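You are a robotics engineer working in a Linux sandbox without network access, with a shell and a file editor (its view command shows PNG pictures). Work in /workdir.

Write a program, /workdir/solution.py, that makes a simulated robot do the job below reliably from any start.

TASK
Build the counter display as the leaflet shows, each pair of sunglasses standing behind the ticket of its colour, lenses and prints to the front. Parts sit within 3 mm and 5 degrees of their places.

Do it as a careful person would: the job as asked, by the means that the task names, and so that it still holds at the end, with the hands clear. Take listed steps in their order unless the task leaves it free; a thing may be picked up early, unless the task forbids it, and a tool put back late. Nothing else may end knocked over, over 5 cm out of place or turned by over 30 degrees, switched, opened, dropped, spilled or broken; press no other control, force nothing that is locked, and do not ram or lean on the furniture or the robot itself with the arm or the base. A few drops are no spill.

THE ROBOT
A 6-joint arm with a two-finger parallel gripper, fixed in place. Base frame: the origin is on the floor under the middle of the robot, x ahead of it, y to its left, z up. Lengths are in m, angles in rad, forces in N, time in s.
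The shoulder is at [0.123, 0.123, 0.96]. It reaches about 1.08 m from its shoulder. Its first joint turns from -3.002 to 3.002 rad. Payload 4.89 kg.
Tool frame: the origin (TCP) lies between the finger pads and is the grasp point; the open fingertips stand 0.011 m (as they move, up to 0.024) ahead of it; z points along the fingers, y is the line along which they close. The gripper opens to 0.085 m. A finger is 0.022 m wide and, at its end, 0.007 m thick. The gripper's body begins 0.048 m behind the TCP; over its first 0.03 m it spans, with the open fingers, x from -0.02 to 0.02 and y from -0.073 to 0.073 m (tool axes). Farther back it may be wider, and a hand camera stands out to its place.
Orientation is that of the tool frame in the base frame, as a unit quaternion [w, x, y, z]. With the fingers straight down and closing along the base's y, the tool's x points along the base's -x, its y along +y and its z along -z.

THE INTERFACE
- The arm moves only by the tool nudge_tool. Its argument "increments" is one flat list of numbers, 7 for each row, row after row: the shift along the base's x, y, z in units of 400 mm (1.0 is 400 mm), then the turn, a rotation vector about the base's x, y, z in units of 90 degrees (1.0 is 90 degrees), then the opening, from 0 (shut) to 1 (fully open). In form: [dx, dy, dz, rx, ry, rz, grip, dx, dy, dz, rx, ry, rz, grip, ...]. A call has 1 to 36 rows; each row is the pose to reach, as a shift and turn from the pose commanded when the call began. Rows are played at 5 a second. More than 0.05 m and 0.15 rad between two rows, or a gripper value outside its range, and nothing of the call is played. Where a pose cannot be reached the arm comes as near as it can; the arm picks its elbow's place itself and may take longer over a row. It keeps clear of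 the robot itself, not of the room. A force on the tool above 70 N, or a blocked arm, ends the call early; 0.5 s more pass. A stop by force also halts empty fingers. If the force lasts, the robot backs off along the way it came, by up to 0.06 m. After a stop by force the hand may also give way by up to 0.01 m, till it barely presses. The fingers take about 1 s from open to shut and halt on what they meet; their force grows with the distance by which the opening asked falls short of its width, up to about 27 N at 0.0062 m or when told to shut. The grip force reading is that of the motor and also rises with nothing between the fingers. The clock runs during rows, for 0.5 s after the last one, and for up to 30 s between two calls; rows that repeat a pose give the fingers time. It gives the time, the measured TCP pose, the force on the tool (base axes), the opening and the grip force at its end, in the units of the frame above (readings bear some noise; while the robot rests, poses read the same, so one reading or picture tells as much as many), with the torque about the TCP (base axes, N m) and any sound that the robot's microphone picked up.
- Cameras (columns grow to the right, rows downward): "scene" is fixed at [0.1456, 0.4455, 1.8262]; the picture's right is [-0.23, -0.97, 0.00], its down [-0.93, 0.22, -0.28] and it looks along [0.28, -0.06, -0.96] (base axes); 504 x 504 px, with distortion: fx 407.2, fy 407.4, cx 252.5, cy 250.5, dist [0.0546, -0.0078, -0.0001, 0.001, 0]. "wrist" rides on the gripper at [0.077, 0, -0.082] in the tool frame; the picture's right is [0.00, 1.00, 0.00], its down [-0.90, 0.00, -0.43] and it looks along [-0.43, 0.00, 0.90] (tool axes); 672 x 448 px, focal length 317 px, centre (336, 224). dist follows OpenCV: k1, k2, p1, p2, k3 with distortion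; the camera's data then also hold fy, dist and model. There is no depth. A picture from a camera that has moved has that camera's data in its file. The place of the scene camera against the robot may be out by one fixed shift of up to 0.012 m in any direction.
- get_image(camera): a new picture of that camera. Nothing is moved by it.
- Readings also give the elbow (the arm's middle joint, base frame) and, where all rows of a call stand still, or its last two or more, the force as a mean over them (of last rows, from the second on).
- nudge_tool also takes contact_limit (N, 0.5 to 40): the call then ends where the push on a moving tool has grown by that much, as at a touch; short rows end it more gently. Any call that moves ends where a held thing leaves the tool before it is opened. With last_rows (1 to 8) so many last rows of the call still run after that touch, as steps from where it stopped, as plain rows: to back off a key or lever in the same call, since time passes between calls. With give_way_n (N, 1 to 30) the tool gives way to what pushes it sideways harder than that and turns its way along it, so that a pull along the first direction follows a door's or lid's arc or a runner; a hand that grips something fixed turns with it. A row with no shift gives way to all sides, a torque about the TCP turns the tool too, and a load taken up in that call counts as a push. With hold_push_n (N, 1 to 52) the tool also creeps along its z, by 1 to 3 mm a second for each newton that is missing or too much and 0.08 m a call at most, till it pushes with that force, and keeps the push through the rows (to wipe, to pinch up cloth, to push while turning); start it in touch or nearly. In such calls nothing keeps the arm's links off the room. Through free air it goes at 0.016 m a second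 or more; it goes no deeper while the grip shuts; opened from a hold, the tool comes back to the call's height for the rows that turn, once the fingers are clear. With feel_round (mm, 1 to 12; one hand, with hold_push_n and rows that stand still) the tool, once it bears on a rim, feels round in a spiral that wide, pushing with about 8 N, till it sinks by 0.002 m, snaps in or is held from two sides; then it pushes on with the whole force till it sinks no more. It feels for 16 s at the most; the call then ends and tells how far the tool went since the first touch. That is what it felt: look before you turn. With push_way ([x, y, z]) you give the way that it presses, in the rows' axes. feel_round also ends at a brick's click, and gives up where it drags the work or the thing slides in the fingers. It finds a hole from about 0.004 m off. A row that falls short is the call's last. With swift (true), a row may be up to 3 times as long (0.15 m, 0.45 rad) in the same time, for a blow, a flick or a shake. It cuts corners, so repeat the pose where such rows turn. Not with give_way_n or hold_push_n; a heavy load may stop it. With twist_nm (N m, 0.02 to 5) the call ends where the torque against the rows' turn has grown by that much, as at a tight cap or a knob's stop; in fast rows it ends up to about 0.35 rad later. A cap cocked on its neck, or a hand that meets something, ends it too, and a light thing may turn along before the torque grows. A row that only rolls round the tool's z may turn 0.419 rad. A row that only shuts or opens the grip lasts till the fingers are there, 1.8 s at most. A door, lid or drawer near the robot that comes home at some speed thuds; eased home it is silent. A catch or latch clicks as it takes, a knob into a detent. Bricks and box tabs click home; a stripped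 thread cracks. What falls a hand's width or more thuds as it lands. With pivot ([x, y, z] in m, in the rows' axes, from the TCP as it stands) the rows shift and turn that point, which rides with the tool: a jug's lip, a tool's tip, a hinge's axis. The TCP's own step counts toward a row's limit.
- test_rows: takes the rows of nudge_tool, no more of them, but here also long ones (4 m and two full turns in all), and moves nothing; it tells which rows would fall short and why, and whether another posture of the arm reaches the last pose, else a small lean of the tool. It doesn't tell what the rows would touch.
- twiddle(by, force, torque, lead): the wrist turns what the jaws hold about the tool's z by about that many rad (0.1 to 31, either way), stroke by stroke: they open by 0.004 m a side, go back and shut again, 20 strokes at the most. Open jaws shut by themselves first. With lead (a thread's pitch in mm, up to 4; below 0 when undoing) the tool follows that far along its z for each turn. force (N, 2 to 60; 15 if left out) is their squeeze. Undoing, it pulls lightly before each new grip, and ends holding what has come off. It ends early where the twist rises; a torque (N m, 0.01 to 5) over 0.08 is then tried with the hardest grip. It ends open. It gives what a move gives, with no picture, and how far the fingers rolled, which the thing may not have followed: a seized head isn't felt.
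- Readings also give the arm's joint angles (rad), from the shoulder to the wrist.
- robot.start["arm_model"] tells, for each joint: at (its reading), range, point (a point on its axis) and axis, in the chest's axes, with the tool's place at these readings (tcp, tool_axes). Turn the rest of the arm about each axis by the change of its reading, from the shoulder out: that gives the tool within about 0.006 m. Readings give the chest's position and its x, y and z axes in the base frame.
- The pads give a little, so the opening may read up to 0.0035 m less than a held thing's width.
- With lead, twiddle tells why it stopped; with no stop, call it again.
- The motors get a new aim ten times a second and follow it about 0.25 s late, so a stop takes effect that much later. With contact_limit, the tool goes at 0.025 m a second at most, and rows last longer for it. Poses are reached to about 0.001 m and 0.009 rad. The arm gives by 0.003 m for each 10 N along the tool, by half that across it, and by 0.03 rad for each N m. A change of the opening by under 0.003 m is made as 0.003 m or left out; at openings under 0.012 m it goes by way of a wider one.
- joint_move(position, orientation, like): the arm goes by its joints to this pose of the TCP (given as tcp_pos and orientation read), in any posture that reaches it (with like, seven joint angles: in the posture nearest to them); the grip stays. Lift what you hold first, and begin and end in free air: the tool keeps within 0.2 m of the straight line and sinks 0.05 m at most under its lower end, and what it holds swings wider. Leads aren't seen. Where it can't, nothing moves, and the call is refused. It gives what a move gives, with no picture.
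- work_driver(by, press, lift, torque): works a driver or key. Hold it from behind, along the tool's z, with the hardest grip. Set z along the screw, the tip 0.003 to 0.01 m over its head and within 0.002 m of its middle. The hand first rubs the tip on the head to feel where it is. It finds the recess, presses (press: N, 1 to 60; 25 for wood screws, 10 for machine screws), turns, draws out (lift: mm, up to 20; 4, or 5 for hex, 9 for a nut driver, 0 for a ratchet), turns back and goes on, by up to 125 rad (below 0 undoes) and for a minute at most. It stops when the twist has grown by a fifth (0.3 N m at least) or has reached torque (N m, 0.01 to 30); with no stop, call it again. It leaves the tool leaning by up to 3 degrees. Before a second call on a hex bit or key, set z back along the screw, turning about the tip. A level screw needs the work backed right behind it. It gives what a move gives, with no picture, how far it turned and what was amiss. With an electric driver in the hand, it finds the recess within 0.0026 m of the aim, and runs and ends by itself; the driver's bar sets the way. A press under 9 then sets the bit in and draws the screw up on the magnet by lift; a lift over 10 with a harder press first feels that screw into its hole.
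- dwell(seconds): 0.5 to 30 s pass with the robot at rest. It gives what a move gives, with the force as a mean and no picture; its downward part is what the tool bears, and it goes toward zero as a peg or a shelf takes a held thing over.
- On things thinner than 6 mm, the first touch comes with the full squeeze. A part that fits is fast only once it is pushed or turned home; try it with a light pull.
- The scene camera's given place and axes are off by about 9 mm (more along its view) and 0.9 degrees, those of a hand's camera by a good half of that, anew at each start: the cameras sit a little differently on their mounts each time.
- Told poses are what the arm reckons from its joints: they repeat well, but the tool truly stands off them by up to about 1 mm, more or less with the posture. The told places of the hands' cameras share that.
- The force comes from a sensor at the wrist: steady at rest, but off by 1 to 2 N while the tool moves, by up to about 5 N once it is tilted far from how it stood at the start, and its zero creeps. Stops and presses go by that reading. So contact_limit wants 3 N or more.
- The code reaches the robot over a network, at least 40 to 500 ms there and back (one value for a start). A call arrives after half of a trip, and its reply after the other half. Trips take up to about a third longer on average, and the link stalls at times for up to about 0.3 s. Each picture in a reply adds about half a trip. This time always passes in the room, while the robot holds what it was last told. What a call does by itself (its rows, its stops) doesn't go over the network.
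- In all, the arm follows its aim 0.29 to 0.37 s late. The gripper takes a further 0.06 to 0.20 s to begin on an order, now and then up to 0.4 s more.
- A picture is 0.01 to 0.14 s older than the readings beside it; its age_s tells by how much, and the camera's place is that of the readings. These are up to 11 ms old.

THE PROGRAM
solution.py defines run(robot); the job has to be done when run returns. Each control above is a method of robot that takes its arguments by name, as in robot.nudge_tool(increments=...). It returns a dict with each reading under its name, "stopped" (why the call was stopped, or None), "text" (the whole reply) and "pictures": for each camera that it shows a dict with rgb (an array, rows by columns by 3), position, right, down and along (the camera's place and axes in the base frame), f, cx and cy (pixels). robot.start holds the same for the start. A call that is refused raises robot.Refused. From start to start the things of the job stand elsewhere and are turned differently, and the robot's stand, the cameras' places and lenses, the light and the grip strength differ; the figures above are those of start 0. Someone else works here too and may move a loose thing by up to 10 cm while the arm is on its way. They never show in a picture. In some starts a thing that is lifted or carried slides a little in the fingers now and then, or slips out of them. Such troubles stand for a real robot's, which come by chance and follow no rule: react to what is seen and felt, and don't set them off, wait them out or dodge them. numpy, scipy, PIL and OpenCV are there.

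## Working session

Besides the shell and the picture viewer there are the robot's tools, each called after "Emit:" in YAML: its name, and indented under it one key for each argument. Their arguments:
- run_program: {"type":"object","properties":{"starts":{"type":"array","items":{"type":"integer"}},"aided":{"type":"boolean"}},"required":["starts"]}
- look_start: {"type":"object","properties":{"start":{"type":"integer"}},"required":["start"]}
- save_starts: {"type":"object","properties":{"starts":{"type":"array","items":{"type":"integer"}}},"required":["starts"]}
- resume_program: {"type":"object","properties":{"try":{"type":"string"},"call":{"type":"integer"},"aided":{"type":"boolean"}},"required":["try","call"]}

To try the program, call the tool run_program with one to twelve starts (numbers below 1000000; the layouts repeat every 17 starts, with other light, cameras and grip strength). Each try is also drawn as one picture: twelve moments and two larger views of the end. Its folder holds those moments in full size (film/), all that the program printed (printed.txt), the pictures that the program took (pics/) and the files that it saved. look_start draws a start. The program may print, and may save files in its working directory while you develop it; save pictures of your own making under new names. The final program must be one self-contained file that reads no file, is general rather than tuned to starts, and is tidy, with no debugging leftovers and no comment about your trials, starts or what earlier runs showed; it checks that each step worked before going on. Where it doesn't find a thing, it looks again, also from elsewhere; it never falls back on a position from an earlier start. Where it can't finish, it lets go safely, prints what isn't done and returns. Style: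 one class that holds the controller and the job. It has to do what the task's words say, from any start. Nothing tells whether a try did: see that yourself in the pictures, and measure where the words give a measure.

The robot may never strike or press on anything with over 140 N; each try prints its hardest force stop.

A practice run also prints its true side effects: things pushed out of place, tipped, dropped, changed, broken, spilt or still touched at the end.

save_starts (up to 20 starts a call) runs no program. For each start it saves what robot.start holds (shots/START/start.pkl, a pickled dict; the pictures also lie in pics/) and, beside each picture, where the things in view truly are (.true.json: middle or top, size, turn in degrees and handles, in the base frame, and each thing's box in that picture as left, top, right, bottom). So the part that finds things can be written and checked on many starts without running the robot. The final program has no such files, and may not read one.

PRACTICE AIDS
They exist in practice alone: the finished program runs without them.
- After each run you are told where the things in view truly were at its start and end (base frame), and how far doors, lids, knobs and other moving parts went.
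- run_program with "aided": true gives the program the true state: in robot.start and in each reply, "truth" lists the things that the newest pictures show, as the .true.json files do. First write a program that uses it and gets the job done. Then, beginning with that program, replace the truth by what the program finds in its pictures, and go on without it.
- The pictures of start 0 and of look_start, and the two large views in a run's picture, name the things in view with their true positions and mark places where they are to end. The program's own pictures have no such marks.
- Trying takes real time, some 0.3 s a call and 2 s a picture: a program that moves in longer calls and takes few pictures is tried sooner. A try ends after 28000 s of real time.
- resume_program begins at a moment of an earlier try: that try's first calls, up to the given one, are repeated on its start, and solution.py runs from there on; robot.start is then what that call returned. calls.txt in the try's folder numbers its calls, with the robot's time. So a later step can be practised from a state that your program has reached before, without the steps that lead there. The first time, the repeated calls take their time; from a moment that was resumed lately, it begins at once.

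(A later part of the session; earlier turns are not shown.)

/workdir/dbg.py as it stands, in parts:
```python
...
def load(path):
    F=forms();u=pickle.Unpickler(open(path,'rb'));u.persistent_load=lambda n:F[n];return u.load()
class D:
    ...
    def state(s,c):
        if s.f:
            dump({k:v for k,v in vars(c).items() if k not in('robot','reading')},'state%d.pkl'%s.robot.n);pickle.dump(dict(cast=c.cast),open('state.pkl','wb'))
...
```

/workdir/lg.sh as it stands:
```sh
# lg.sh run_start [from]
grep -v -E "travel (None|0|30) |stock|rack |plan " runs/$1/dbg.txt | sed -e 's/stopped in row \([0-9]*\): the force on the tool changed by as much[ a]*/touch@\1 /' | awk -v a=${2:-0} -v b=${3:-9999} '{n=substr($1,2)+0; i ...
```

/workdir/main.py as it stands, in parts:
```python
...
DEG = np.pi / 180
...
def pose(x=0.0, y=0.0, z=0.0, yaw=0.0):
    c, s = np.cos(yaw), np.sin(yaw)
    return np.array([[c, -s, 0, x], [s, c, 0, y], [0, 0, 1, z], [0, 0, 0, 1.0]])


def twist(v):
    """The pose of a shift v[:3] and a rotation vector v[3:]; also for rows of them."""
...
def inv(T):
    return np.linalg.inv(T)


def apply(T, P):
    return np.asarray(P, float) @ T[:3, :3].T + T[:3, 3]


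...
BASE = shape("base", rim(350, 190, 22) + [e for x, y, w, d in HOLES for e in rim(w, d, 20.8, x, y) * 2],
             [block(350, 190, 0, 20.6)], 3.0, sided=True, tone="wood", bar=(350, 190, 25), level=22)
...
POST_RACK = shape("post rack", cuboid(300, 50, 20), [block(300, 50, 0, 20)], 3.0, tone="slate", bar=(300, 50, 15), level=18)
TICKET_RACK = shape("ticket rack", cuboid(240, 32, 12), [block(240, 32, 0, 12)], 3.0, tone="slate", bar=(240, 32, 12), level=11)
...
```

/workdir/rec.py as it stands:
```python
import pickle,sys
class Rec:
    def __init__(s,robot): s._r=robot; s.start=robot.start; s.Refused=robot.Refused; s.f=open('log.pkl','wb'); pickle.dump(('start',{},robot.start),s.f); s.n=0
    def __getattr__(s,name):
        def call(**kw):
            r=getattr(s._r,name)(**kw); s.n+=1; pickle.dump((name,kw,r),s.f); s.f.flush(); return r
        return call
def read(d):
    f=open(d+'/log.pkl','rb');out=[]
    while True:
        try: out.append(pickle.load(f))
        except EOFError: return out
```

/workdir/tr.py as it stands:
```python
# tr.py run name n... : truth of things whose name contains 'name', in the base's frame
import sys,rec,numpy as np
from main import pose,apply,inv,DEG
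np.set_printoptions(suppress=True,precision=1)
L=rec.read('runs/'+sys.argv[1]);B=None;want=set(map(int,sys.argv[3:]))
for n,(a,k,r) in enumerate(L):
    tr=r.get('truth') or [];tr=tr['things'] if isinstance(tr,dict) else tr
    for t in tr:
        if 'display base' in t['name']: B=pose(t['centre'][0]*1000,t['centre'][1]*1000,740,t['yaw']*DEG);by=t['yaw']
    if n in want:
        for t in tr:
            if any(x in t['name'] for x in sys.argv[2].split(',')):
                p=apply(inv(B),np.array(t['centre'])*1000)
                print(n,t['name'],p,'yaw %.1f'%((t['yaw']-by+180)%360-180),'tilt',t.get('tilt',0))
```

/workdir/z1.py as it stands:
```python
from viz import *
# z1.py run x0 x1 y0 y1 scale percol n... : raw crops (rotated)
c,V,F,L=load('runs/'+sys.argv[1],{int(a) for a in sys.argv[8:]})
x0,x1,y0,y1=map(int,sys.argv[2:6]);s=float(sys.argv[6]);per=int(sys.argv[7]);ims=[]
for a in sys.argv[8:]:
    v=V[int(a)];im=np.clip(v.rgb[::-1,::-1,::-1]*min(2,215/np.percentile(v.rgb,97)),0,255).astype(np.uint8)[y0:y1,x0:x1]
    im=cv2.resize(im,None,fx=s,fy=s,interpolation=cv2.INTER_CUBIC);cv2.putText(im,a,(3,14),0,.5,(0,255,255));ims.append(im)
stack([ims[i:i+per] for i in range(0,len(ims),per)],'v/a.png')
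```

```bash
cd /workdir; cat > rw.py <<'EOF'
# rw.py run n : rows of a call in the base's frame
import sys,rec,numpy as np
from main import *
np.set_printoptions(suppress=True,precision=0,linewidth=200)
L=rec.read('runs/'+sys.argv[1]);B=None;N=int(sys.argv[2]);step=int(sys.argv[3]) if len(sys.argv)>3 else 1
for n,(a,k,r) in enumerate(L[:N+1]):
    tr=r.get('truth') or [];tr=tr['things'] if isinstance(tr,dict) else tr
    for t in tr:
        if 'display base' in t['name']: B=pose(t['centre'][0]*1000,t['centre'][1]*1000,740,t['yaw']*DEG)
    if n==N:
        for i,row in list(enumerate(np.reshape(k['increments'],(-1,7))))[::step]:
            U=twist(np.r_[0,0,0,row[3:6]*np.pi/2])@T;U[:3,3]=T[:3,3]+row[:3]*400;U=inv(B)@U
            print(i,U[:3,3],'z',(U[:3,2]*100),'y',U[:3,1]*100,'%.2f'%row[6],end=' | ' if (i//step)%2==0 else '\n')
        print(r['stopped'],r['text'][:300])
    if 'tcp_pos' in r:
        T=np.eye(4);T[:3,:3]=Rotation.from_quat(np.roll(r['orientation'],-1)).as_matrix();T[:3,3]=np.array(r['tcp_pos'])*1000
print('root',apply(inv(B),[60,0,960]),'end',(inv(B)@T)[:3,3])
EOF
python3 rw.py 038_start78 373; python3 rw.py 038_start78 390 2; grep -E "^#(37[0-3]|38[6-9]|390) " runs/038_start78/dbg.txt | cut -c1-200
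```

```text
0 [-242.   -5.   86.] z [-13.   3. -99.] y [21. 98.  0.] 0.00 | 1 [-242.   -5.  119.] z [-13.   3. -99.] y [21. 98.  0.] 0.00
2 [-242.   -5.  151.] z [-13.   3. -99.] y [21. 98.  0.] 0.00 | 3 [-242.   -5.  184.] z [-13.   3. -99.] y [21. 98.  0.] 0.00
4 [-242.   -5.  184.] z [-13.   3. -99.] y [21. 98.  0.] 0.00 | 5 [-209.   -8.  184.] z [-13.   3. -99.] y [19. 98.  0.] 0.00
6 [-175.  -12.  184.] z [-13.   2. -99.] y [17. 98.  0.] 0.00 | 7 [-142.  -16.  184.] z [-13.   2. -99.] y [16. 99.  0.] 0.00
8 [-108.  -20.  184.] z [-12.   2. -99.] y [14. 99. -0.] 0.00 | 9 [-75. -23. 184.] z [-12.   1. -99.] y [12. 99. -0.] 0.00
10 [-41. -27. 184.] z [-13.   1. -99.] y [ 10. 100.  -0.] 0.00 | 11 [ -8. -31. 184.] z [-13.   1. -99.] y [  8. 100.  -0.] 0.00
12 [ 26. -35. 184.] z [-13.   1. -99.] y [  6. 100.  -0.] 0.00 | 13 [ 59. -38. 184.] z [-13.   0. -99.] y [  4. 100.  -0.] 0.00
14 [ 92. -42. 184.] z [-13.   0. -99.] y [  2. 100.  -0.] 0.00 | 15 [126. -46. 184.] z [-13.  -0. -99.] y [  0. 100.  -0.] 0.00
16 [126. -46. 184.] z [-13.  -0. -99.] y [  0. 100.  -0.] 0.00 | 17 [126. -46. 154.] z [-13.  -0. -99.] y [  0. 100.  -0.] 0.00
18 [126. -46. 154.] z [-13.  -0. -99.] y [  0. 100.  -0.] 0.00 | 19 [126. -46. 154.] z [-13.  -0. -99.] y [  0. 100.  -0.] 0.00
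stopped in row 5: the held thing left the tool; the commanded pose is now the measured one time_s: 919.2
tcp_pos: [0.3529, 0.7472, 0.9237]
orientation: [-0.063, 0.431, 0.9, 0.031]
ft_force: [0.0, 0.9, -1.2]
torque: [-0.14, 0.01, 0.03]
finger_gap: 0.004
gripper_force: 1.2
joint angles: [0.99, 0.773, 0.0, 1.07, 1.888, 1.438, 1.887]
elbow: [0.2171, 0.252, 1.2642]
joints allow a turn about th
root [   1. -769.  220.] end [-242.   -4.  184.]
0 [-212.  -17.  124.] z [ 14.  -0. -99.] y [34. 94.  5.] 0.00 | 2 [-212.  -17.  190.] z [ 14.  -0. -99.] y [34. 94.  5.] 0.00
4 [-212.  -17.  256.] z [ 14.  -0. -99.] y [34. 94.  5.] 0.00 | 6 [-212.  -17.  321.] z [ 14.  -0. -99.] y [34. 94.  5.] 0.00
8 [-212.  -17.  387.] z [ 14.  -0. -99.] y [34. 94.  5.] 0.00 | 10 [-212.  -17.  420.] z [ 14.  -0. -99.] y [34. 94.  5.] 0.00
12 [-145.  -23.  420.] z [ 11.  -1. -99.] y [28. 96.  2.] 0.00 | 14 [-77. -29. 420.] z [   8.   -2. -100.] y [21. 98. -0.] 0.00
16 [-10. -35. 420.] z [   5.   -2. -100.] y [14. 99. -1.] 0.00 | 18 [ 58. -40. 420.] z [   2.   -1. -100.] y [  8. 100.  -1.] 0.00
20 [125. -46. 420.] z [  -1.    0. -100.] y [  1. 100.   0.] 0.00 | 22 [125. -46. 389.] z [  -1.    0. -100.] y [  1. 100.   0.] 0.00
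24 [125. -46. 326.] z [  -1.    0. -100.] y [  1. 100.   0.] 0.00 | 26 [125. -46. 264.] z [  -1.    0. -100.] y [  1. 100.   0.] 0.00
28 [125. -46. 201.] z [  -1.    0. -100.] y [  1. 100.   0.] 0.00 | 30 [125. -46. 170.] z [  -1.    0. -100.] y [  1. 100.   0.] 0.00
stopped in row 14: the held thing left the tool; the commanded pose is now the measured one time_s: 984.9
tcp_pos: [0.416, 0.6714, 1.16]
orientation: [0.054, 0.463, 0.885, -0.017]
ft_force: [-0.3, 0.1, -1.9]
torque: [-0.03, -0.09, -0.01]
finger_gap: 0.0
gripper_force: 0.8
joint angles: [0.942, 0.738, 0.0, 0.501, 1.222, 1.684, 1.906]
elbow: [0.2219, 0.235, 1.274]
joints allow a turn about t
root [   1. -769.  220.] end [-145.  -23.  420.]
#370 anchor 0.92 475 [0.01 0.10 0.10] 0.08
#372 held cradle  (0.67 0.93 [0.02 -0.01 -0.09] 0.02) 
#372 travel 30 0 1.50 [16.4 8.47]
#373   move stopped in row 5: the held thing left the tool; the commande [-259.0 264.1 30.0] gap 4.00 F [0.00 0.90 -1.20] ()
#373 SETBACK the cradle left the fingers
#373 ===== cradle None [85.0 10.0 92.0]
#386 anchor 0.91 474 [0.27 -0.16 0.06] 0.03
#388 held cradle  (0.30 0.40 [-0.32 0.01 0.79] 0.07) (0.67 0.95 [-1.15 0.03 15.6] -0.66) SLID
#389 travel 250 240 -6.11 [0.40 8.47]
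#390   move stopped in row 14: the held thing left the tool; the command [-195.3 187.8 250.1] gap 0.00 F [-0.30 0.10 -1.90] (heard: thud)
#390 SETBACK the cradle left the fingers
#390 ===== cradle None [85.0 10.0 92.0]
```

```bash
cd /workdir; grep -E "NOTE recover" runs/038_start78/dbg.txt | awk '{n=substr($1,2)+0; if(n>=730&&n<=797) print}' | cut -c1-220; python3 z1.py 038_start78 0 672 0 448 0.6 3 733 735 737 739 741 743; cat q1.py
```

```text
#737 NOTE recover (0.46 0.42 1955 None [-13.7 -16.0 -3.68] [0.00 -1.00 -0.00]) (0.49 0.37 109 None [69.8 77.9 -2.71] [0.00 1.00 -0.00]) (0.55 0.41 64 None [161.2 115.2 28.9] [-1.00 0.00 0.00])
#743 NOTE recover
#749 NOTE recover (0.58 0.50 580 None [95.7 135.0 124.1] [0.00 1.00 -0.30]) (0.47 0.40 164 None [242.5 -16.5 22.1] [-0.00 -0.00 1.00])
#755 NOTE recover (0.46 0.56 2004 None [-96.0 2.00 -87.4] [0.00 -1.00 0.00]) (0.48 0.56 1977 None [-94.3 0.88 -87.4] [0.00 -1.00 0.00]) (0.89 0.85 62 None [86.6 63.5 5.11] [0.00 -1.00 -0.00])
#761 NOTE recover (0.51 0.42 186 None [58.3 81.2 70.7] [-1.00 -0.00 -0.00]) (0.50 0.40 197 None [55.2 84.5 70.6] [1.00 -0.00 -0.00]) (0.71 0.31 72 None [-60.1 51.0 37.2] [0.00 -1.00 -0.00])
#767 NOTE recover
#773 NOTE recover
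#779 NOTE recover
#785 NOTE recover (0.47 0.33 544 None [-115.3 188.7 78.8] [-0.10 -1.00 0.20])
#791 NOTE recover
#797 NOTE recover (0.52 0.47 389 None [-221.2 30.0 115.7] [0.00 -0.00 -1.00])
from viz import *
import dbg
def restore(path):
    c=DisplayBuilder.__new__(DisplayBuilder);vars(c).update(dbg.load(path));vars(c.arm).setdefault('fold',np.array([-2.62,3.094]));return c
if __name__=='__main__':
    c=restore('runs/010_start36/state95.pkl');part=[t for t in c.things if t.form is MIRROR][0];seat=c.seats[2]
    print(c.radius(part.T),part.T)
    for cost,G,w in c.grasps(MIRROR)[:40]:
        goal=c.base.T@seat.at
        print('%.1f'%cost,G[:3,3],'%.0f'%np.degrees(np.arccos(-G[2,2])),[ (round(float(c.posture(T).spare)),round(float(c.posture(T).roll),1)) for T in (part.T@G,raised(part.T@G,48),raised(goal@G,158),raised(goal@pose(yaw=np.pi)@G,158))],
          c.approach_cost(part.T@G,w+14,part,[part.on],48),[c.approach_cost(goal@pose(yaw=y)@G,w+7,part,[c.base],158) for y in (0,np.pi)])
```

View /workdir/v/a.png

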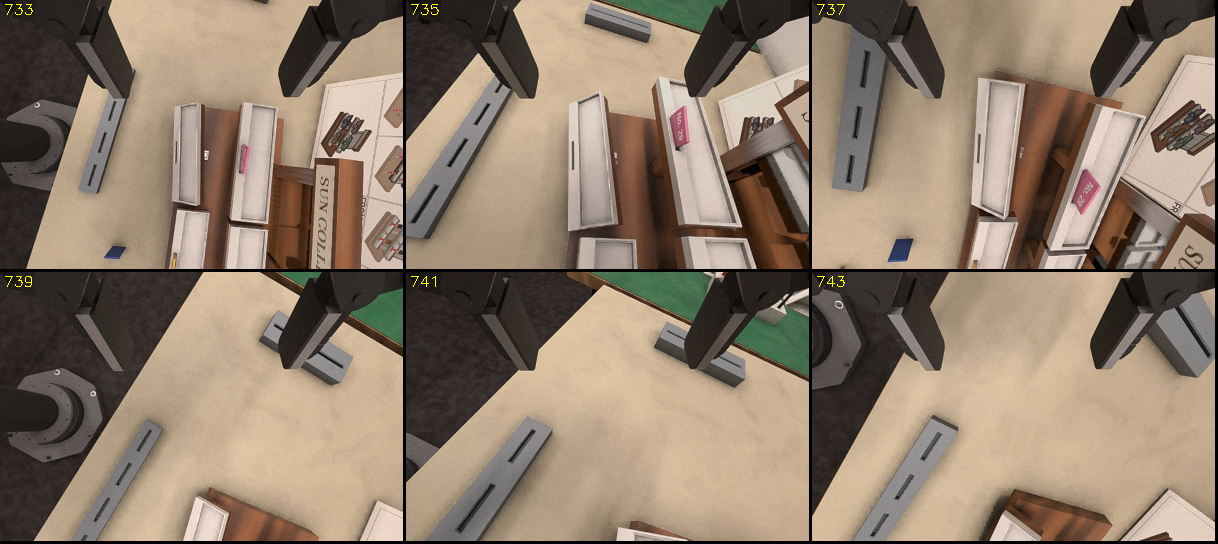

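```bash
cd /workdir; sh lg.sh 038_start78 562 596 | cut -c1-200; python3 tr.py 038_start78 "pink ticket" 572 574 576 578 580 581 582 583 584 585 586 587; python3 viz.py runs/038_start78 3 4 574:ticket 578:ticket 580:ticket 589:ticket
```

```text
#562 base 0.87 209 [-0.11 -0.08 0.26] 0.03
#562 placed cradle 1264 (0.88 0.73 [0.11 -0.07 0.47] [-0.15 0.10 -0.04]) (0.88 0.73 [0.11 -0.07 0.47] [-0.15 0.10 -0.04])
#562 placed ticket 277 (0.90 0.56 [-0.36 -0.28 0.13] [-0.01 0.23 -0.51]) (0.90 0.56 [-0.41 -0.27 0.13] [0.05 0.59 -0.47])
#562 ===== ticket pink [-85.0 -9.50 107.0]
#566 lettering ticket pink 44.5 17.0 False
#566 grasp 9.18 [0.00 0.00 39.4] 0.00 25.0
#568 pregrasp 0.93 131 [-0.00 0.00 -0.00] [-0.00 0.00 0.00]
#571 gripped 2.90 3.00 [-0.90 -0.10 -1.70] [0.10 -0.10 -0.50]
#572 anchor 0.80 51 [0.55 -0.11 0.00] 0.00
#574 held ticket  (0.34 0.79 [0.06 0.03 0.08] -0.02) 
#576 held ticket  (0.35 0.81 [0.05 0.02 0.11] -0.03) 
#578 held ticket  (0.35 0.96 [0.01 -0.04 0.18] -0.03) 
#578 base 1.00 97 [0.42 0.16 -0.04] -0.11
#578 carrier cradle 0.80 546 [-0.17 0.20 0.06] [-0.31 0.14 -0.11]
#580 align [0.25 0.36 -0.10]
#581 align [0.15 0.16 0.10]
#582 insert (0 0) 6.80 [-0.50 0.80 -1.10] [0.21 0.17 6.80]
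#589 base 0.68 205 [0.09 -0.03 -0.17] -0.02
#589 placed cradle 1229 (0.92 0.68 [-0.22 0.18 0.41] [-0.08 0.22 0.03]) (0.92 0.68 [-0.22 0.18 0.41] [-0.08 0.22 0.03])
#589 placed ticket 284 (0.69 0.45 [-0.20 0.23 0.43] [-0.31 -0.01 -0.23]) (0.89 0.56 [-1.77 0.28 3.56] [0.01 11.4 -0.15])
#589 NOTE askew
#589 SETBACK the ticket does not sit right
#589 ===== ticket pink [-85.0 -9.50 107.0]
#596 base 0.75 514 [-0.09 0.23 -0.07] 0.04
#596 NOTE recover (0.58 0.49 378 base [0.20 -0.35 -0.05] [0.00 -0.00 1.00]) (0.83 0.45 438 None [0.10 -0.41 3.72] [-0.20 -0.00 1.00]) (0.79 0.42 510 None [-0.16 0.45 4.26
#596 ===== ticket green [85.0 -9.50 107.0]
572 pink ticket [-205.5 -223.    17. ] yaw -7.0 tilt 1
574 pink ticket [-204.8 -223.8   54. ] yaw -7.0 tilt 1
576 pink ticket [-86.5 -31.4 157. ] yaw 0.0 tilt 0
578 pink ticket [-87.9 -31.3 136. ] yaw 0.0 tilt 0
580 pink ticket [-86.9  -8.6 132. ] yaw 0.0 tilt 0
581 pink ticket [-86.9  -8.6 132. ] yaw 0.0 tilt 0
582 pink ticket [-86.9  -8.6 128. ] yaw -1.0 tilt 0
583 pink ticket [-86.9  -8.6 122. ] yaw 0.0 tilt 12
584 pink ticket [-86.9  -8.6 122. ] yaw 0.0 tilt 12
585 pink ticket [-86.9  -8.6 122. ] yaw 0.0 tilt 12
586 pink ticket [-86.9  -8.6 122. ] yaw 0.0 tilt 12
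587 pink ticket [-86.9  -8.6 122. ] yaw 0.0 tilt 12Traceback (most recent call last):
  File "/workdir/viz.py", line 40, in <module>
    ims=[overlay(c,V[int(a[0])],items(F,int(a[0]),(a[1] or '-') if len(a)>1 else None),s,25 if len(a)>1 else None) for a in specs]
                   ~^^^^^^^^^^^
KeyError: 580
```

```bash
cd /workdir; python3 viz.py runs/038_start78 4 3 572:ticket 574:ticket 576:ticket 578:ticket 589:ticket && echo ok; cat te.py | head -30
```

```text
ok
# te.py run form : fit minus truth for every logged fit of that form (in the fit's own frame)
from viz import *
d='runs/'+sys.argv[1];L=rec.read(d);F=[];f=open(d+'/fits.pkl','rb')
try:
    while True: F.append(pickle.load(f))
except EOFError: pass
lo,hi=(int(sys.argv[3]),int(sys.argv[4])) if len(sys.argv)>3 else (0,9999)
for f in F:
    if sys.argv[2] in f['form'] and lo<=f['n']<=hi:
        tr=L[f['n']][2].get('truth') or [];tr=tr['things'] if isinstance(tr,dict) else tr
        form=FORMS[f['form']];mid=apply(f['T'],(form.boxes[:,0].min(0)+form.boxes[:,1].max(0))/2)
        c=[(np.linalg.norm(np.array(t['centre'])*1000-mid),i) for i,t in enumerate(tr) if sys.argv[2] in t['name']]
        if c and min(c)[0]<30:
            t=tr[min(c)[1]];print(f['n'],t['name'],'g%.2f'%f['good'],f['count'],f['T'][:3,:3].T@(mid-np.array(t['centre'])*1000),'yaw %.1f'%((np.degrees(yaw_of(f['T']))-t['yaw']+90)%180-90),'tilt %.1f/%s'%(np.degrees(np.arccos(min(1,f['T'][2,2]))),t.get('tilt',0)))
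```

View /workdir/v/a.png

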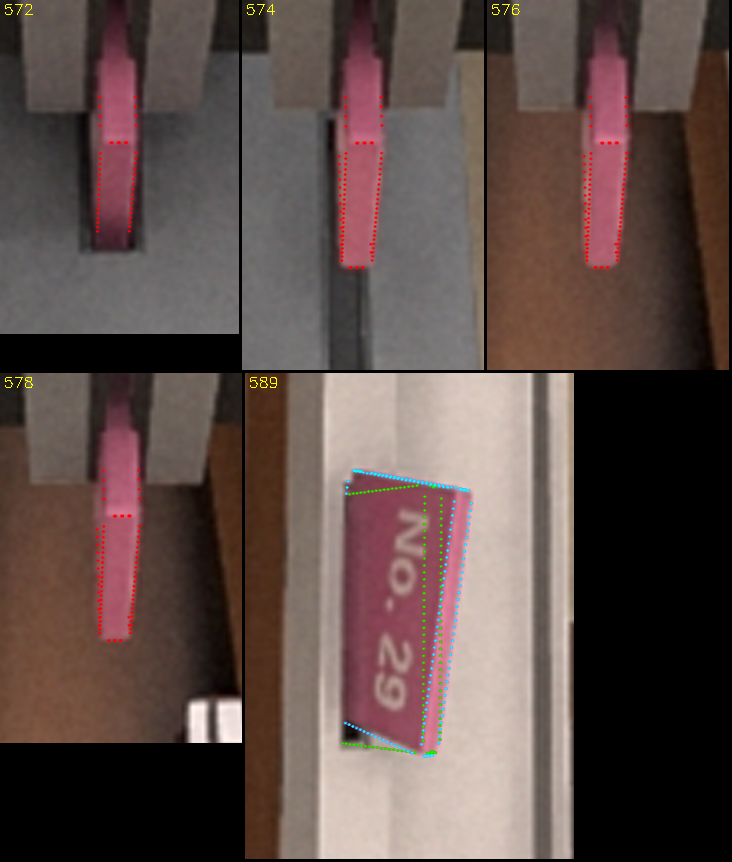

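```bash
cd /workdir; python3 te.py 038_start78 ticket 515 730 | grep -v rack | awk '!s[$1]++' | cut -c1-110
```

```text
519 yellow ticket g1.00 90 [-0.21 -0.16 -2.44] yaw -0.0 tilt 1.8/0
523 yellow ticket g0.92 145 [ 1.08 -0.12 -2.41] yaw 0.2 tilt 0.1/0
527 yellow ticket g0.82 49 [ 1.25  0.15 -2.44] yaw -0.4 tilt 0.1/0
529 yellow ticket g0.84 86 [ 0.8  -0.09 -2.11] yaw -0.3 tilt 0.1/0
538 yellow ticket g0.84 550 [-0.83 -0.37 -0.89] yaw -0.4 tilt 0.0/0
542 yellow ticket g0.89 212 [ 0.28 -0.68 -1.01] yaw -0.3 tilt 0.0/0
546 yellow ticket g1.00 92 [ 0.29 -0.2  -1.02] yaw -0.2 tilt 0.4/0
548 yellow ticket g0.93 92 [ 1.2  -0.19 -1.14] yaw -0.2 tilt 0.4/0
550 yellow ticket g0.92 92 [ 0.21 -0.1  -1.28] yaw 0.5 tilt 0.1/0
552 yellow ticket g0.92 92 [ 0.33  0.49 -1.64] yaw -0.0 tilt 0.1/0
562 yellow ticket g0.90 277 [-0.19  0.28 -0.43] yaw -0.7 tilt 0.2/0
564 pink ticket g1.00 90 [-0.02 -0.35 -2.59] yaw 0.3 tilt 2.1/0
568 pink ticket g0.96 147 [ 1.56 -0.14 -2.53] yaw -0.1 tilt 0.4/0
572 pink ticket g0.80 51 [ 1.84 -0.2  -2.55] yaw 0.2 tilt 0.6/1
574 pink ticket g0.79 89 [ 1.08 -0.04 -3.24] yaw 0.2 tilt 0.6/1
576 pink ticket g0.81 89 [ 0.91  0.19 -3.07] yaw -0.0 tilt 0.1/0
578 pink ticket g0.96 89 [ 1.24 -0.57 -2.83] yaw -0.1 tilt 0.0/0
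589 pink ticket g0.69 284 [ 1.32 -0.52 -3.34] yaw -0.5 tilt 0.3/12
596 pink ticket g0.58 378 [ 0.11 -0.63 -3.82] yaw 0.5 tilt 0.1/12
598 green ticket g0.63 90 [ 0.53  0.13 -2.86] yaw 0.2 tilt 2.6/0
602 green ticket g0.95 158 [ 1.35 -0.41 -2.72] yaw -0.6 tilt 1.5/0
606 green ticket g0.59 58 [ 1.2  -0.94 -2.75] yaw 0.2 tilt 0.1/1
608 green ticket g1.00 93 [ 0.42 -0.1  -2.44] yaw 0.2 tilt 0.2/0
617 green ticket g0.29 540 [ -0.89 -10.32  10.66] yaw 0.8 tilt 0.0/90
621 green ticket g0.95 177 [0.19 0.08 0.15] yaw 0.2 tilt 90.0/90
633 green ticket g0.31 543 [ 3.9  10.22 10.57] yaw -2.7 tilt 0.0/90
637 green ticket g0.99 211 [0.95 0.16 0.47] yaw -0.3 tilt 90.0/90
648 green ticket g0.30 541 [ 0.24 10.11 10.78] yaw -0.8 tilt 0.0/90
652 green ticket g0.89 178 [0.13 0.2  0.64] yaw -0.3 tilt 90.0/90
656 green ticket g0.89 136 [ 1.8  1.2 -0.1] yaw 1.0 tilt 90.1/90
658 green ticket g0.91 136 [ 1.01  0.64 -0.04] yaw 0.9 tilt 90.1/90
661 green ticket g0.98 138 [1.45 0.64 0.14] yaw -33.4 tilt 90.4/91
672 green ticket g0.26 615 [ -6.69 -17.26  11.43] yaw 78.6 tilt 90.0/90
676 green ticket g0.98 140 [ 0.9  -0.32 -0.45] yaw 0.4 tilt 90.0/90
680 green ticket g1.00 47 [ 0.88 -0.11 -0.1 ] yaw -39.8 tilt 90.1/90
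682 green ticket g1.00 47 [ 0.72 -0.4  -0.23] yaw -34.8 tilt 90.1/90
684 green ticket g1.00 47 [ 1.04  0.1  -0.2 ] yaw 0.6 tilt 0.3/0
695 green ticket g0.85 549 [-0.26  0.35 -0.09] yaw 0.5 tilt 0.0/0
701 green ticket g0.89 213 [ 0.24  0.2  -0.19] yaw 0.4 tilt 0.0/0
705 green ticket g0.86 92 [ 0.14  0.3  -0.19] yaw -0.5 tilt 0.1/0
707 green ticket g0.93 89 [-0.06  0.48 -0.72] yaw -0.5 tilt 0.2/0
709 green ticket g0.93 90 [-0.4  -0.16 -0.17] yaw -0.1 tilt 0.2/0
711 green ticket g0.92 90 [-0.26 -0.32 -0.13] yaw 0.3 tilt 0.2/0
724 green ticket g0.84 282 [ 0.21  0.08 -0.66] yaw -0.9 tilt 0.3/0
730 yellow ticket g0.89 435 [-0.02  0.47 -0.82] yaw -0.2 tilt 0.5/0
```

```bash
cd /workdir; cat > zh.py <<'EOF'
import sys,glob,dbg,numpy as np,re
from main import *
for d in [d for a in sys.argv[1:] for d in sorted(glob.glob('runs/'+a+'*'))]:
    S=sorted(glob.glob(d+'/state[0-9]*.pkl'),key=lambda p:int(re.findall(r'state(\d+)',p)[0]));S=[dbg.load(p) for p in S]
    print(d[5:],'table %.1f'%(S[0]['table']-740))
    for form in (BASE,POST_RACK,TICKET_RACK):
        z=[[t.T[2,3]-740 for t in s['things'] if t.form is form][0] for s in S];z=[z[0]]+[b for a,b in zip(z,z[1:]) if a!=b]
        print('   ',form.name,' '.join('%.1f'%a for a in z[:24]))
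EOF
python3 zh.py 036 038
```

```text
036_start72 table 0.3
    base 0.3 -0.7 -1.0 -0.7 -0.5 -1.1 -0.6 -0.5 -1.1 -1.9 -2.0 -1.7 -0.7 -1.1 -1.9 -2.4 -2.0 -1.7 -0.8 -0.2 -0.1 -0.3
    post rack 0.3 0.0 0.0 -0.2 -0.5
    ticket rack 0.3 0.3 0.1 -0.1 -0.4
036_start73 table -0.8
    base -0.8 -1.3 -1.1 -1.2 -1.2 -0.8 -1.1 -0.9 -1.6 -1.2 -1.2 -0.8 -1.1 -1.1 -0.9 -0.5 -0.5 -1.3 -0.6 -1.1 -0.8 -0.9
    post rack -0.8 -0.9 -0.9 -1.0 -1.0
    ticket rack -0.8 -0.8 -0.8 -0.9 -1.1
036_start74 table -0.7
    base -0.7 -1.6 -1.5 -1.7 -2.0 -1.5 -1.3 -1.9 -2.2 -1.8 -1.6 -1.1 -1.1 -1.6 -1.7 -1.6 -1.6 -1.4 -0.6 -0.3 -0.5 -1.0
    post rack -0.7 -0.9 -1.0 -1.1 -1.3
    ticket rack -0.7 -0.9 -0.9 -1.0 -1.1
036_start75 table -0.5
    base -0.5 -0.7 -0.9 -0.9 -1.3 -0.7 -0.7 -1.0 -1.1 -0.7 -0.8 -0.8 0.3 -0.3 -0.7 -0.7 -0.7 -0.8 -0.9 -1.3 -1.0 -0.6
    post rack -0.5 -0.5 -0.6 -0.7 -0.8
    ticket rack -0.5 -0.4 -0.7 -0.7 -1.0
036_start76 table -0.6
    base -0.6 -0.6 -0.4 -0.9 -0.6 -0.6 -0.6 -0.3 -0.3 -0.5 -0.7 -0.4 -0.6 0.3 0.7 -0.1 0.0 -0.5 0.1 0.2 -0.2 -0.3 -0.5
    post rack -0.6 -0.6 -0.7 -0.7 -0.8
    ticket rack -0.6 -0.7 -0.9 -0.9 -1.1 -1.3
036_start77 table -0.5
    base -0.5 -0.7 -1.3 -1.0 -1.2 -1.2 -1.3 -1.5 -1.2 -1.5 -0.7 -0.8 -0.5 -1.8 -1.4 -1.2 -1.2 -1.0 -0.5 -0.7 -0.7 -0.4
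    post rack -0.5 -0.7 -0.8 -0.8 -0.9
    ticket rack -0.5 -0.7 -0.8 -0.9 -1.2
038_start78 table -0.8
    base -0.8 -0.9 -1.1 -0.9 -1.1 -0.9 -0.9 -0.6 -0.8 -0.7 -0.7 -0.8 -0.8 -0.6 -0.8 -0.8 -0.9 -0.9 -0.9 -0.8 -0.7 -1.0
    post rack -0.8 -0.7 -0.5 -0.6 -0.7 -0.3 -0.7
    ticket rack -0.8 -1.1 -1.3 -2.2 -2.5 -2.6 -2.6 -2.7 -2.2 -2.0 -1.5 -1.5 -1.3
038_start79 table -1.0
    base -1.0 -1.9 -1.7 -1.7 -2.0 -1.3 -1.4 -1.6 -1.3 -1.2 -0.9 -0.6 -0.7 -1.4 -1.1 -1.4 -1.6 -0.7 -0.4
    post rack -1.0 -1.1 -1.2 -1.5 -1.2 -1.4 -0.4
    ticket rack -1.0 -1.4 -1.7 -1.1 -1.4
038_start80 table -0.7
    base -0.7 -0.7 -0.8 -0.7 -0.6 -0.8 -1.0 -0.7 -1.0 -1.1 -1.1 -0.4 -0.7 -0.3 -0.8 -0.6 -0.9 -0.8 -0.9 -0.9 -0.9 -0.8 -0.7 -1.1
    post rack -0.7 -0.7 -0.7 -0.5 -0.5
    ticket rack -0.7 -0.6 -0.7 -1.0 -1.4 -1.4
```

```bash
cd /workdir; sh lg.sh 038_start78 829 864 | grep -v -E "align|recover" | cut -c1-190 | head -30; sh lg.sh 038_start78 1017 1034 | grep -v -E "align|recover" | cut -c1-190 | head -16; python3 rw.py 038_start78 1027 2 | cut -c1-250; python3 - <<'EOF'
import rec
L=rec.read('runs/038_start78')
for n in (1026,1027,881): print(n,L[n][0],L[n][2]['text'][:900] if L[n][0]!='get_image' else '')
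EOF
```

```text
#829 NOTE stand up 36.3 [-0.00 0.00 1.00] [102.1 -300.3] [[0.00 -1.00 -0.00] [8.00 20.4 33.5]]
#829 grasp 23.4 [8.00 20.4 33.5] 90.0 15.0
#831 pregrasp 0.49 407 [1.67 -0.09 0.14] [-0.00 -0.02 -0.00]
#834 gripped 7.20 6.00 [0.50 0.10 0.50] [0.17 -0.40 -0.77]
#835 anchor 0.45 298 [-0.61 -0.02 -0.48] -0.05
#837 held sunglasses  (0.10 0.39 [0.05 0.08 0.01] -0.08) (0.17 0.37 [1.44 0.28 3.69] -1.09) 
#837 travel 120 0 2.89 [-22.9 20.9]
#838   move None [38.9 10.3 121.3] gap 7.20 F [0.20 0.80 -3.50] (out of reach, approached as far as the arm can: row 20 (row 20: joint 4 at its end (1 is a)
#838 SETBACK the arm was stopped on its way
#840 held sunglasses  (0.13 0.41 [0.18 0.07 0.22] -0.02) 
#841   move touch@20 [0.43 0.55 5.99] gap 7.20 F [0.00 0.00 -0.50] ()
#841 rested [0.00 0.00 -0.50] [0.40 0.21 0.46]
#843 ===== sunglasses yellow [85.0 -56.0 58.0]
#850 NOTE stand up 43.9 [-0.00 0.00 1.00] [102.1 -300.3] [[0.00 -1.00 -0.00] [8.00 20.4 33.5]]
#850 grasp 30.9 [8.00 20.4 33.5] 90.0 15.0
#852 pregrasp 0.56 406 [0.22 0.09 -0.65] [0.00 -0.12 -0.00]
#855 gripped 7.20 6.00 [0.10 0.30 -0.30] [-0.34 -0.42 -0.49]
#856 anchor 0.46 287 [0.17 -0.01 -0.44] -0.06
#858 held sunglasses  (0.17 0.55 [0.00 0.31 -0.24] -0.02) 
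#858 travel 120 0 2.89 [-21.8 20.9]
#859   move None [38.7 10.00 121.0] gap 7.20 F [0.60 0.90 -3.80] (out of reach, approached as far as the arm can: row 20 (row 20: joint 4 at its end (1 is a)
#859 SETBACK the arm was stopped on its way
#861 held sunglasses  (0.15 0.38 [0.08 0.13 0.00] 0.01) 
#862   move touch@17 [0.51 0.35 12.2] gap 6.80 F [-0.10 0.10 -1.00] ()
#862 rested [-0.10 0.10 -1.00] [0.12 6.20 0.61]
#864 ===== sunglasses yellow [85.0 -56.0 58.0]
#1017 NOTE stand up 14.1 [-0.00 0.00 1.00] [201.5 -311.4] [[-0.28 -0.96 -0.00] [4.81 19.8 33.5]]
#1017 grasp 6.54 [4.81 19.8 33.5] 90.0 24.0
#1019 pregrasp 0.56 625 [0.11 -0.26 -0.36] [0.00 -0.22 0.00]
#1022 gripped 6.40 6.00 [0.30 -0.60 -1.70] [0.18 0.44 -0.32]
#1023 anchor 0.50 386 [-0.16 -0.06 -0.06] 0.07
#1025 held sunglasses  (0.22 0.51 [-0.07 0.10 0.36] 0.14) SLID
#1027   move None [32.9 31.3 17.8] gap 6.40 F [0.90 0.30 -3.40] (out of reach, approached as far as the arm can: row 13 (row 13: joint 4 at its end (1 is a)
#1027 SETBACK the arm was stopped on its way
#1029 held sunglasses  (0.25 0.47 [0.09 -0.01 -0.28] -0.05) 
#1030   move touch@19 [0.04 0.43 5.69] gap 6.40 F [0.40 -0.40 -1.00] ()
#1030 rested [0.40 -0.40 -1.00] [0.25 -0.31 0.35]
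#1032 ===== sunglasses green [85.0 16.0 108.0]
0 [ 215. -140.   82.] z [ 30.   8. -95.] y [ 4. 99. 10.] 0.00 | 2 [ 212. -166.   82.] z [ 34.  25. -91.] y [ 6. 96. 29.] 0.00
4 [ 209. -191.   82.] z [ 38.  41. -83.] y [ 7. 88. 47.] 0.00 | 6 [ 206. -217.   82.] z [ 42.  55. -72.] y [ 7. 77. 63.] 0.00
8 [ 203. -243.   82.] z [ 44.  67. -59.] y [ 7. 64. 77.] 0.00 | 10 [ 200. -269.   82.] z [ 46.  77. -44.] y [ 5. 47. 88.] 0.00
12 [ 197. -295.   82.] z [ 46.  84. -27.] y [ 4. 29. 96.] 0.00 | 14 [ 194. -321.   82.] z [ 46.  88. -10.] y [ 2. 10. 99.] 0.00
16 [ 193. -335.   82.] z [45. 89. -0.] y [  1.   0. 100.] 0.00 | 18 [ 193. -335.   66.] z [45. 89. -0.] y [  1.   0. 100.] 0.00
None time_s: 2680.3
tcp_pos: [0.5151, 0.248, 0.8235]
orientation: [0.359, 0.411, 0.698, 0.464]
ft_force: [0.9, 0.3, -3.4]
torque: [0.25, -0.49, -0.02]
finger_gap: 0.0064
gripper_force: 33.2
joint angles: [0.115, 1.056, 0.0, 2.461, 4.76, 1.319, 1.361]
elbow: [0.4269, 0.05, 1.1691]
out of reach, approached
root [   1. -769.  220.] end [ 199. -290.   84.]
1026 nudge_tool time_s: 2676.7
tcp_pos: [0.6311, 0.3635, 0.8222]
orientation: [0.131, 0.342, 0.929, -0.048]
ft_force: [0.0, -0.3, -2.5]
mean force: [-0.08, -0.38, -2.37]
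torque: [-0.01, -0.11, -0.01]
finger_gap: 0.0064
gripper_force: 33.0
joint angles: [0.459, 0.635, 0.0, 1.655, 2.403, 1.827, 1.148]
elbow: [0.283, 0.118, 1.302]
joints allow a turn about the tool's z of: [1.92, -4.189]
chest position: [-0.0001, -0.0, 0.96]
chest axes: [[1.0, 0.0, 0.0], [0.0, 1.0, 0.0], [0.0, 0.0, 1.0]]
1027 nudge_tool time_s: 2680.3
tcp_pos: [0.5151, 0.248, 0.8235]
orientation: [0.359, 0.411, 0.698, 0.464]
ft_force: [0.9, 0.3, -3.4]
torque: [0.25, -0.49, -0.02]
finger_gap: 0.0064
gripper_force: 33.2
joint angles: [0.115, 1.056, 0.0, 2.461, 4.76, 1.319, 1.361]
elbow: [0.4269, 0.05, 1.1691]
out of reach, approached as far as the arm can: row 13 (row 13: joint 4 at its end (1 is at the shoulder); short by 0.006 m and 0.035 rad)
joints allow a turn about the tool's z of: [1.571, -4.363]
chest position: [-0.0001, -0.0, 0.96]
chest axes: [[1.0, -0.0001, 0.0], [0.0001, 1.0, 0.0], [0.0, 0.0, 1.0]]
881 nudge_tool time_s: 2325.3
tcp_pos: [0.4621, 0.3038, 0.8942]
orientation: [-0.551, 0.706, -0.351, 0.274]
ft_force: [0.7, 0.9, -3.4]
torque: [0.29, -0.43, -0.04]
finger_gap: 0.0068
gripper_force: 33.3
joint angles: [0.126, 0.883, 0.0, 2.576, 4.749, 1.066, -1.709]
elbow: [0.3852, 0.0479, 1.23]
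out of reach, approached as far as the arm can: row 18 (row 18: joint 4 at its end (1 is at the shoulder); short by 0.011 m and 0.052 rad)
joints allow a turn about the tool's z of: [4.712, -1.222]
chest position: [-0.0001, -0.0, 0.96]
chest axes: [[1.0, 0.0, 0.0], [0.0, 1.0, 0.0], [0.0, 0.0, 1.0]]
```

```bash
cd /workdir; python3 sm.py 038_start79 038_start80 | cut -c1-300 | head -70
```

```text
== 038_start79 Not done: step 6, cradle: the cradle cannot be drawn to where it can be grasped. | Not done: step 7, green ticket: it was not reached. | Not done: step 8, blue sung
  #134 tall post ins  | #146 NOTE staged travel | #146 SETBACK the tall post left the fingers
  #146 tall post ins  | #153 NOTE recover (0.77 0.63 732 None [-70.4 -32.7 -39.0] [-1.00 0.00 0.00]) (0.79 0.58 733 None [-70.5 -32.5  | #159 NOTE recover (0.77 0.60 672 None [-0.33 -0.29 0.03] [-1.00 -0.00 0.00]) (0.76 0.57 674 None [-0.40 -0.33  | #159 NOTE stand up 29.4 [0.00 0.00 1.00] [89.4 -16
  #172 tall post ins -0 | #179 NOTE recover (0.72 0.53 785 None [-0.36 -0.19 0.11] [-0.00 -0.00 1.00]) (0.72 0.48 785 None [-0.41 -0.13 
  #201 tall post ins  | #213 NOTE staged travel | #213 SETBACK the tall post left the fingers
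  #213 tall post ins -0 | #220 NOTE recover (0.89 0.68 686 post rack [-0.45 0.74 5.88] [0.00 0.00 1.00]) (0.90 0.60 686 post rack [-0.46
  #291 cradle ins  | #303 NOTE staged travel | #303 SETBACK the cradle left the fingers
  #322 cradle ins 0 | #329 NOTE recover (0.71 0.71 2605 None [15.5 16.5 0.27] [0.00 -0.00 1.00]) (0.71 0.71 2605 None [15.5 16.5 0.2
  #378 cradle ins  | #390 NOTE staged travel | #390 SETBACK the cradle left the fingers
  #390 cradle ins -1 | #397 NOTE recover (0.79 0.71 2433 None [-1.09 7.90 0.04] [0.00 0.00 1.00]) (0.79 0.71 2433 None [-1.09 7.90 0.
  #421 cradle ins  | #423 SETBACK the cradle cannot be drawn to where it can be grasped
  #464 ticket yellow ins  | #477 SETBACK the ticket left the fingers
  #477 ticket yellow ins 5 | #484 NOTE recover (0.78 0.56 578 None [24.8 -4.06 -0.42] [-0.00 0.00 1.00]) (0.80 0.49 625 None [24.6 -2.94 -0 | #494 travel 250 240 -2.22 [18.4 9.26]
  #547 sunglasses blue ins  | #549 moved? sunglasses pink 0.24 600 () | #559 NOTE staged travel | #559 SETBACK the sunglasses left the fingers
  #559 sunglasses blue ins  | #566 NOTE recover (0.55 0.47 2004 None [-0.28 7.73 -9.39] [-0.00 1.00 0.00]) (0.55 0.42 1981 None [-0.07 7.79  | #566 NOTE stand up 20.9 [-0.00 0.00 1.00] [-322.7 -251.7] [[0.28 -0.96 | #576 SETBACK the arm was stopped on its way
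  #581 sunglasses blue ins  | #588 NOTE recover | #594 NOTE recover | #600 NOTE recover | #606 NOTE recover | #612 NOTE recover | #618 NOTE recover | #624 NOTE recover | #630 NOTE recover | #630 SETBACK the sunglasses was not found again | #630 SETBACK the sunglasses is lost | #630 SETBACK the sungl
  #630 sunglasses yellow ins  | #642 NOTE staged travel | #642 SETBACK the sunglasses left the fingers
  #642 sunglasses yellow ins  | #649 NOTE recover (0.41 0.41 1688 None [37.8 5.23 0.24] [0.20 1.00 0.20]) (0.40 0.40 1689 None [37.8 5.21 0.57 | #649 NOTE stand up 13.6 [-0.00 0.00 1.00] [-272.8 -255.0] [[0.00 -1.00 | #657 slid x-0.2 z3.2 r1 g0.38
  #665 sunglasses yellow ins 2 | #672 NOTE recover (0.70 0.54 2065 None [-1.88 -2.27 0.31] [-0.00 -0.00 1.00]) (0.69 0.54 2065 None [-1.88 -2.2
  #692 sunglasses pink ins  | #694 moved? sunglasses pink 0.34 674 () | #696 moved? sunglasses pink 0.30 691 () | #698 moved? sunglasses pink 0.35 652 (24.8) | #705 NOTE recover (0.48 0.42 1784 None [-3.56 -3.71 -9.65] [-0.00 1.00 0.00]) | #705 NOTE stand up 16.6 [-0.00 0.00 1.00] [-272.8 -255.0] [[
  #715 sunglasses pink ins  | #722 NOTE recover (0.44 0.43 1877 None [-63.5 -56.7 -8.89] [0.00 1.00 0.00]) (0.40 0.36 1816 None [-61.0 -57.4 | #728 NOTE recover (0.48 0.43 1821 None [-0.32 -0.09 -0.60] [-0.00 1.00 -0.00]) (0.48 0.39 1763 None [-0.16 0.3 | #728 NOTE stand up 13.2 [-0.00 0.00 1.00] [-
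  #742 sunglasses pink ins 2 | #749 NOTE recover (0.65 0.52 2093 None [0.08 0.29 0.73] [-0.00 -0.00 1.00]) (0.65 0.52 2093 None [0.08 0.29 0.
  truth n=14 bad=3 display cradle [ 55. -61. -42.] yaw0 tilt0; blue sunglasses [  80.  284. -809.] yaw8 tilt90; green ticket [   2.  265. -102.] yaw173 tilt0
== 038_start80 Not done: step 7, pink ticket: the ticket is lost. | Not done: step 8, yellow sunglasses: no free way was found.
  #110 header ins  | #124 NOTE staged travel | #124 SETBACK the header left the fingers
  #124 header ins -0 | #131 NOTE recover (0.71 0.58 835 None [-18.1 -9.17 21.8] [0.00 0.00 1.00]) (0.92 0.55 819 None [-18.0 -8.77 22
  #249 cradle ins  | #261 NOTE staged travel | #261 SETBACK the cradle left the fingers
  #261 cradle ins 0 | #268 NOTE recover (0.82 0.65 2632 None [4.52 4.32 14.3] [-0.10 0.10 1.00]) (0.83 0.65 2632 None [4.52 4.32 14.
  #387 ticket yellow ins  | #401 NOTE staged travel | #401 SETBACK the ticket left the fingers
  #401 ticket yellow ins  | #408 NOTE recover (0.85 0.58 633 None [21.3 -8.56 -68.3] [-0.00 1.00 0.00]) (0.58 0.54 148 None [286.9 -18.2 - | #414 NOTE recover (0.92 0.61 621 None [0.10 0.40 0.43] [0.00 1.00 0.00]) (0.95 0.55 639 None [0.04 0.38 0.32]  | #418 NOTE stand up 13.4 [0.00 0.00 1.00] [-225
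  #432 ticket yellow ins 6 | #439 NOTE recover (0.92 0.60 552 None [0.22 0.61 0.36] [-0.00 0.00 1.00]) (0.91 0.55 551 None [0.13 0.59 0.68]
  #465 ticket pink ins  | #479 NOTE staged travel | #479 SETBACK the ticket left the fingers
  #479 ticket pink ins  | #486 NOTE recover (0.86 0.59 345 None [53.3 36.1 -84.6] [0.00 0.20 1.00]) (0.84 0.59 336 None [53.0 36.8 -85.3 | #492 NOTE recover (0.72 0.65 386 None [-1.80 -1.41 1.00] [-0.00 0.00 1.00]) (0.80 0.64 382 None [-2.01 -1.09 - | #496 SETBACK no grasp was found for the ticket
  #496 ticket pink ins  | #503 NOTE recover (0.75 0.65 445 None [-0.24 0.17 -84.6] [-0.00 0.00 1.00]) (0.71 0.65 447 None [-0.26 -0.06 - | #509 NOTE recover (0.81 0.55 267 None [23.8 -274.8 2.43] [-0.80 -0.00 0.60]) | #515 NOTE recover | #521 NOTE recover | #527 NOTE recover (0.87 0.59 418 None [-99
  #551 ticket green ins  | #565 NOTE staged travel | #565 SETBACK the ticket left the fingers
  #565 ticket green ins  | #572 NOTE recover (0.92 0.62 705 None [-26.0 -20.3 -117.3] [0.00 1.00 -0.00]) (0.93 0.57 684 None [-26.0 -20.3 | #578 NOTE recover (0.88 0.65 621 None [-0.10 -0.35 0.67] [0.00 1.00 -0.00]) (0.86 0.60 636 None [-0.10 -0.37 0 | #580 NOTE stand up 56.9 [0.00 0.00 1.00] [334.4
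  #594 ticket green ins 6 | #601 NOTE recover (0.76 0.58 544 None [0.35 0.39 0.10] [0.00 0.00 1.00]) (0.78 0.54 544 None [0.33 0.42 0.26] 
  #634 sunglasses blue ins 2 | #659 placed sunglasses 1123 (0.74 0.50 [1.05 -3.75 0.27] [0.95 0.06 0.34]) (0.81 0.50 [0.94 -2.99 0.33] [2.89 -0.21 -0.03]) | #659 SETBACK the sunglasses does not sit right
  #659 sunglasses blue ins 2 | #666 NOTE recover (0.86 0.63 2101 base [-0.00 0.33 0.90] [0.00 0.00 1.00]) (0.87 0.54 2124 base [0.10 0.46 1.2
  #687 sunglasses yellow ins  | #699 NOTE staged travel | #699 SETBACK the sunglasses left the fingers
  #699 sunglasses yellow ins  | #706 NOTE recover (0.54 0.44 1874 None [-5.74 -23.9 3.99] [-0.20 1.00 -0.00]) (0.53 0.43 1878 None [-5.69 -23. | #706 NOTE stand up 14.8 [-0.00 -0.00 1.00] [-275.5 -275.8] [[0.00 -1.0 | #714 travel 250 240 -18.0 [4.86 26.9] | #714 SETBACK no free way was found
  truth n=15 bad=2 yellow sunglasses [138.  60. -56.] yaw8 tilt91; pink ticket [  2.  54. -35.] yaw-1 tilt0
```

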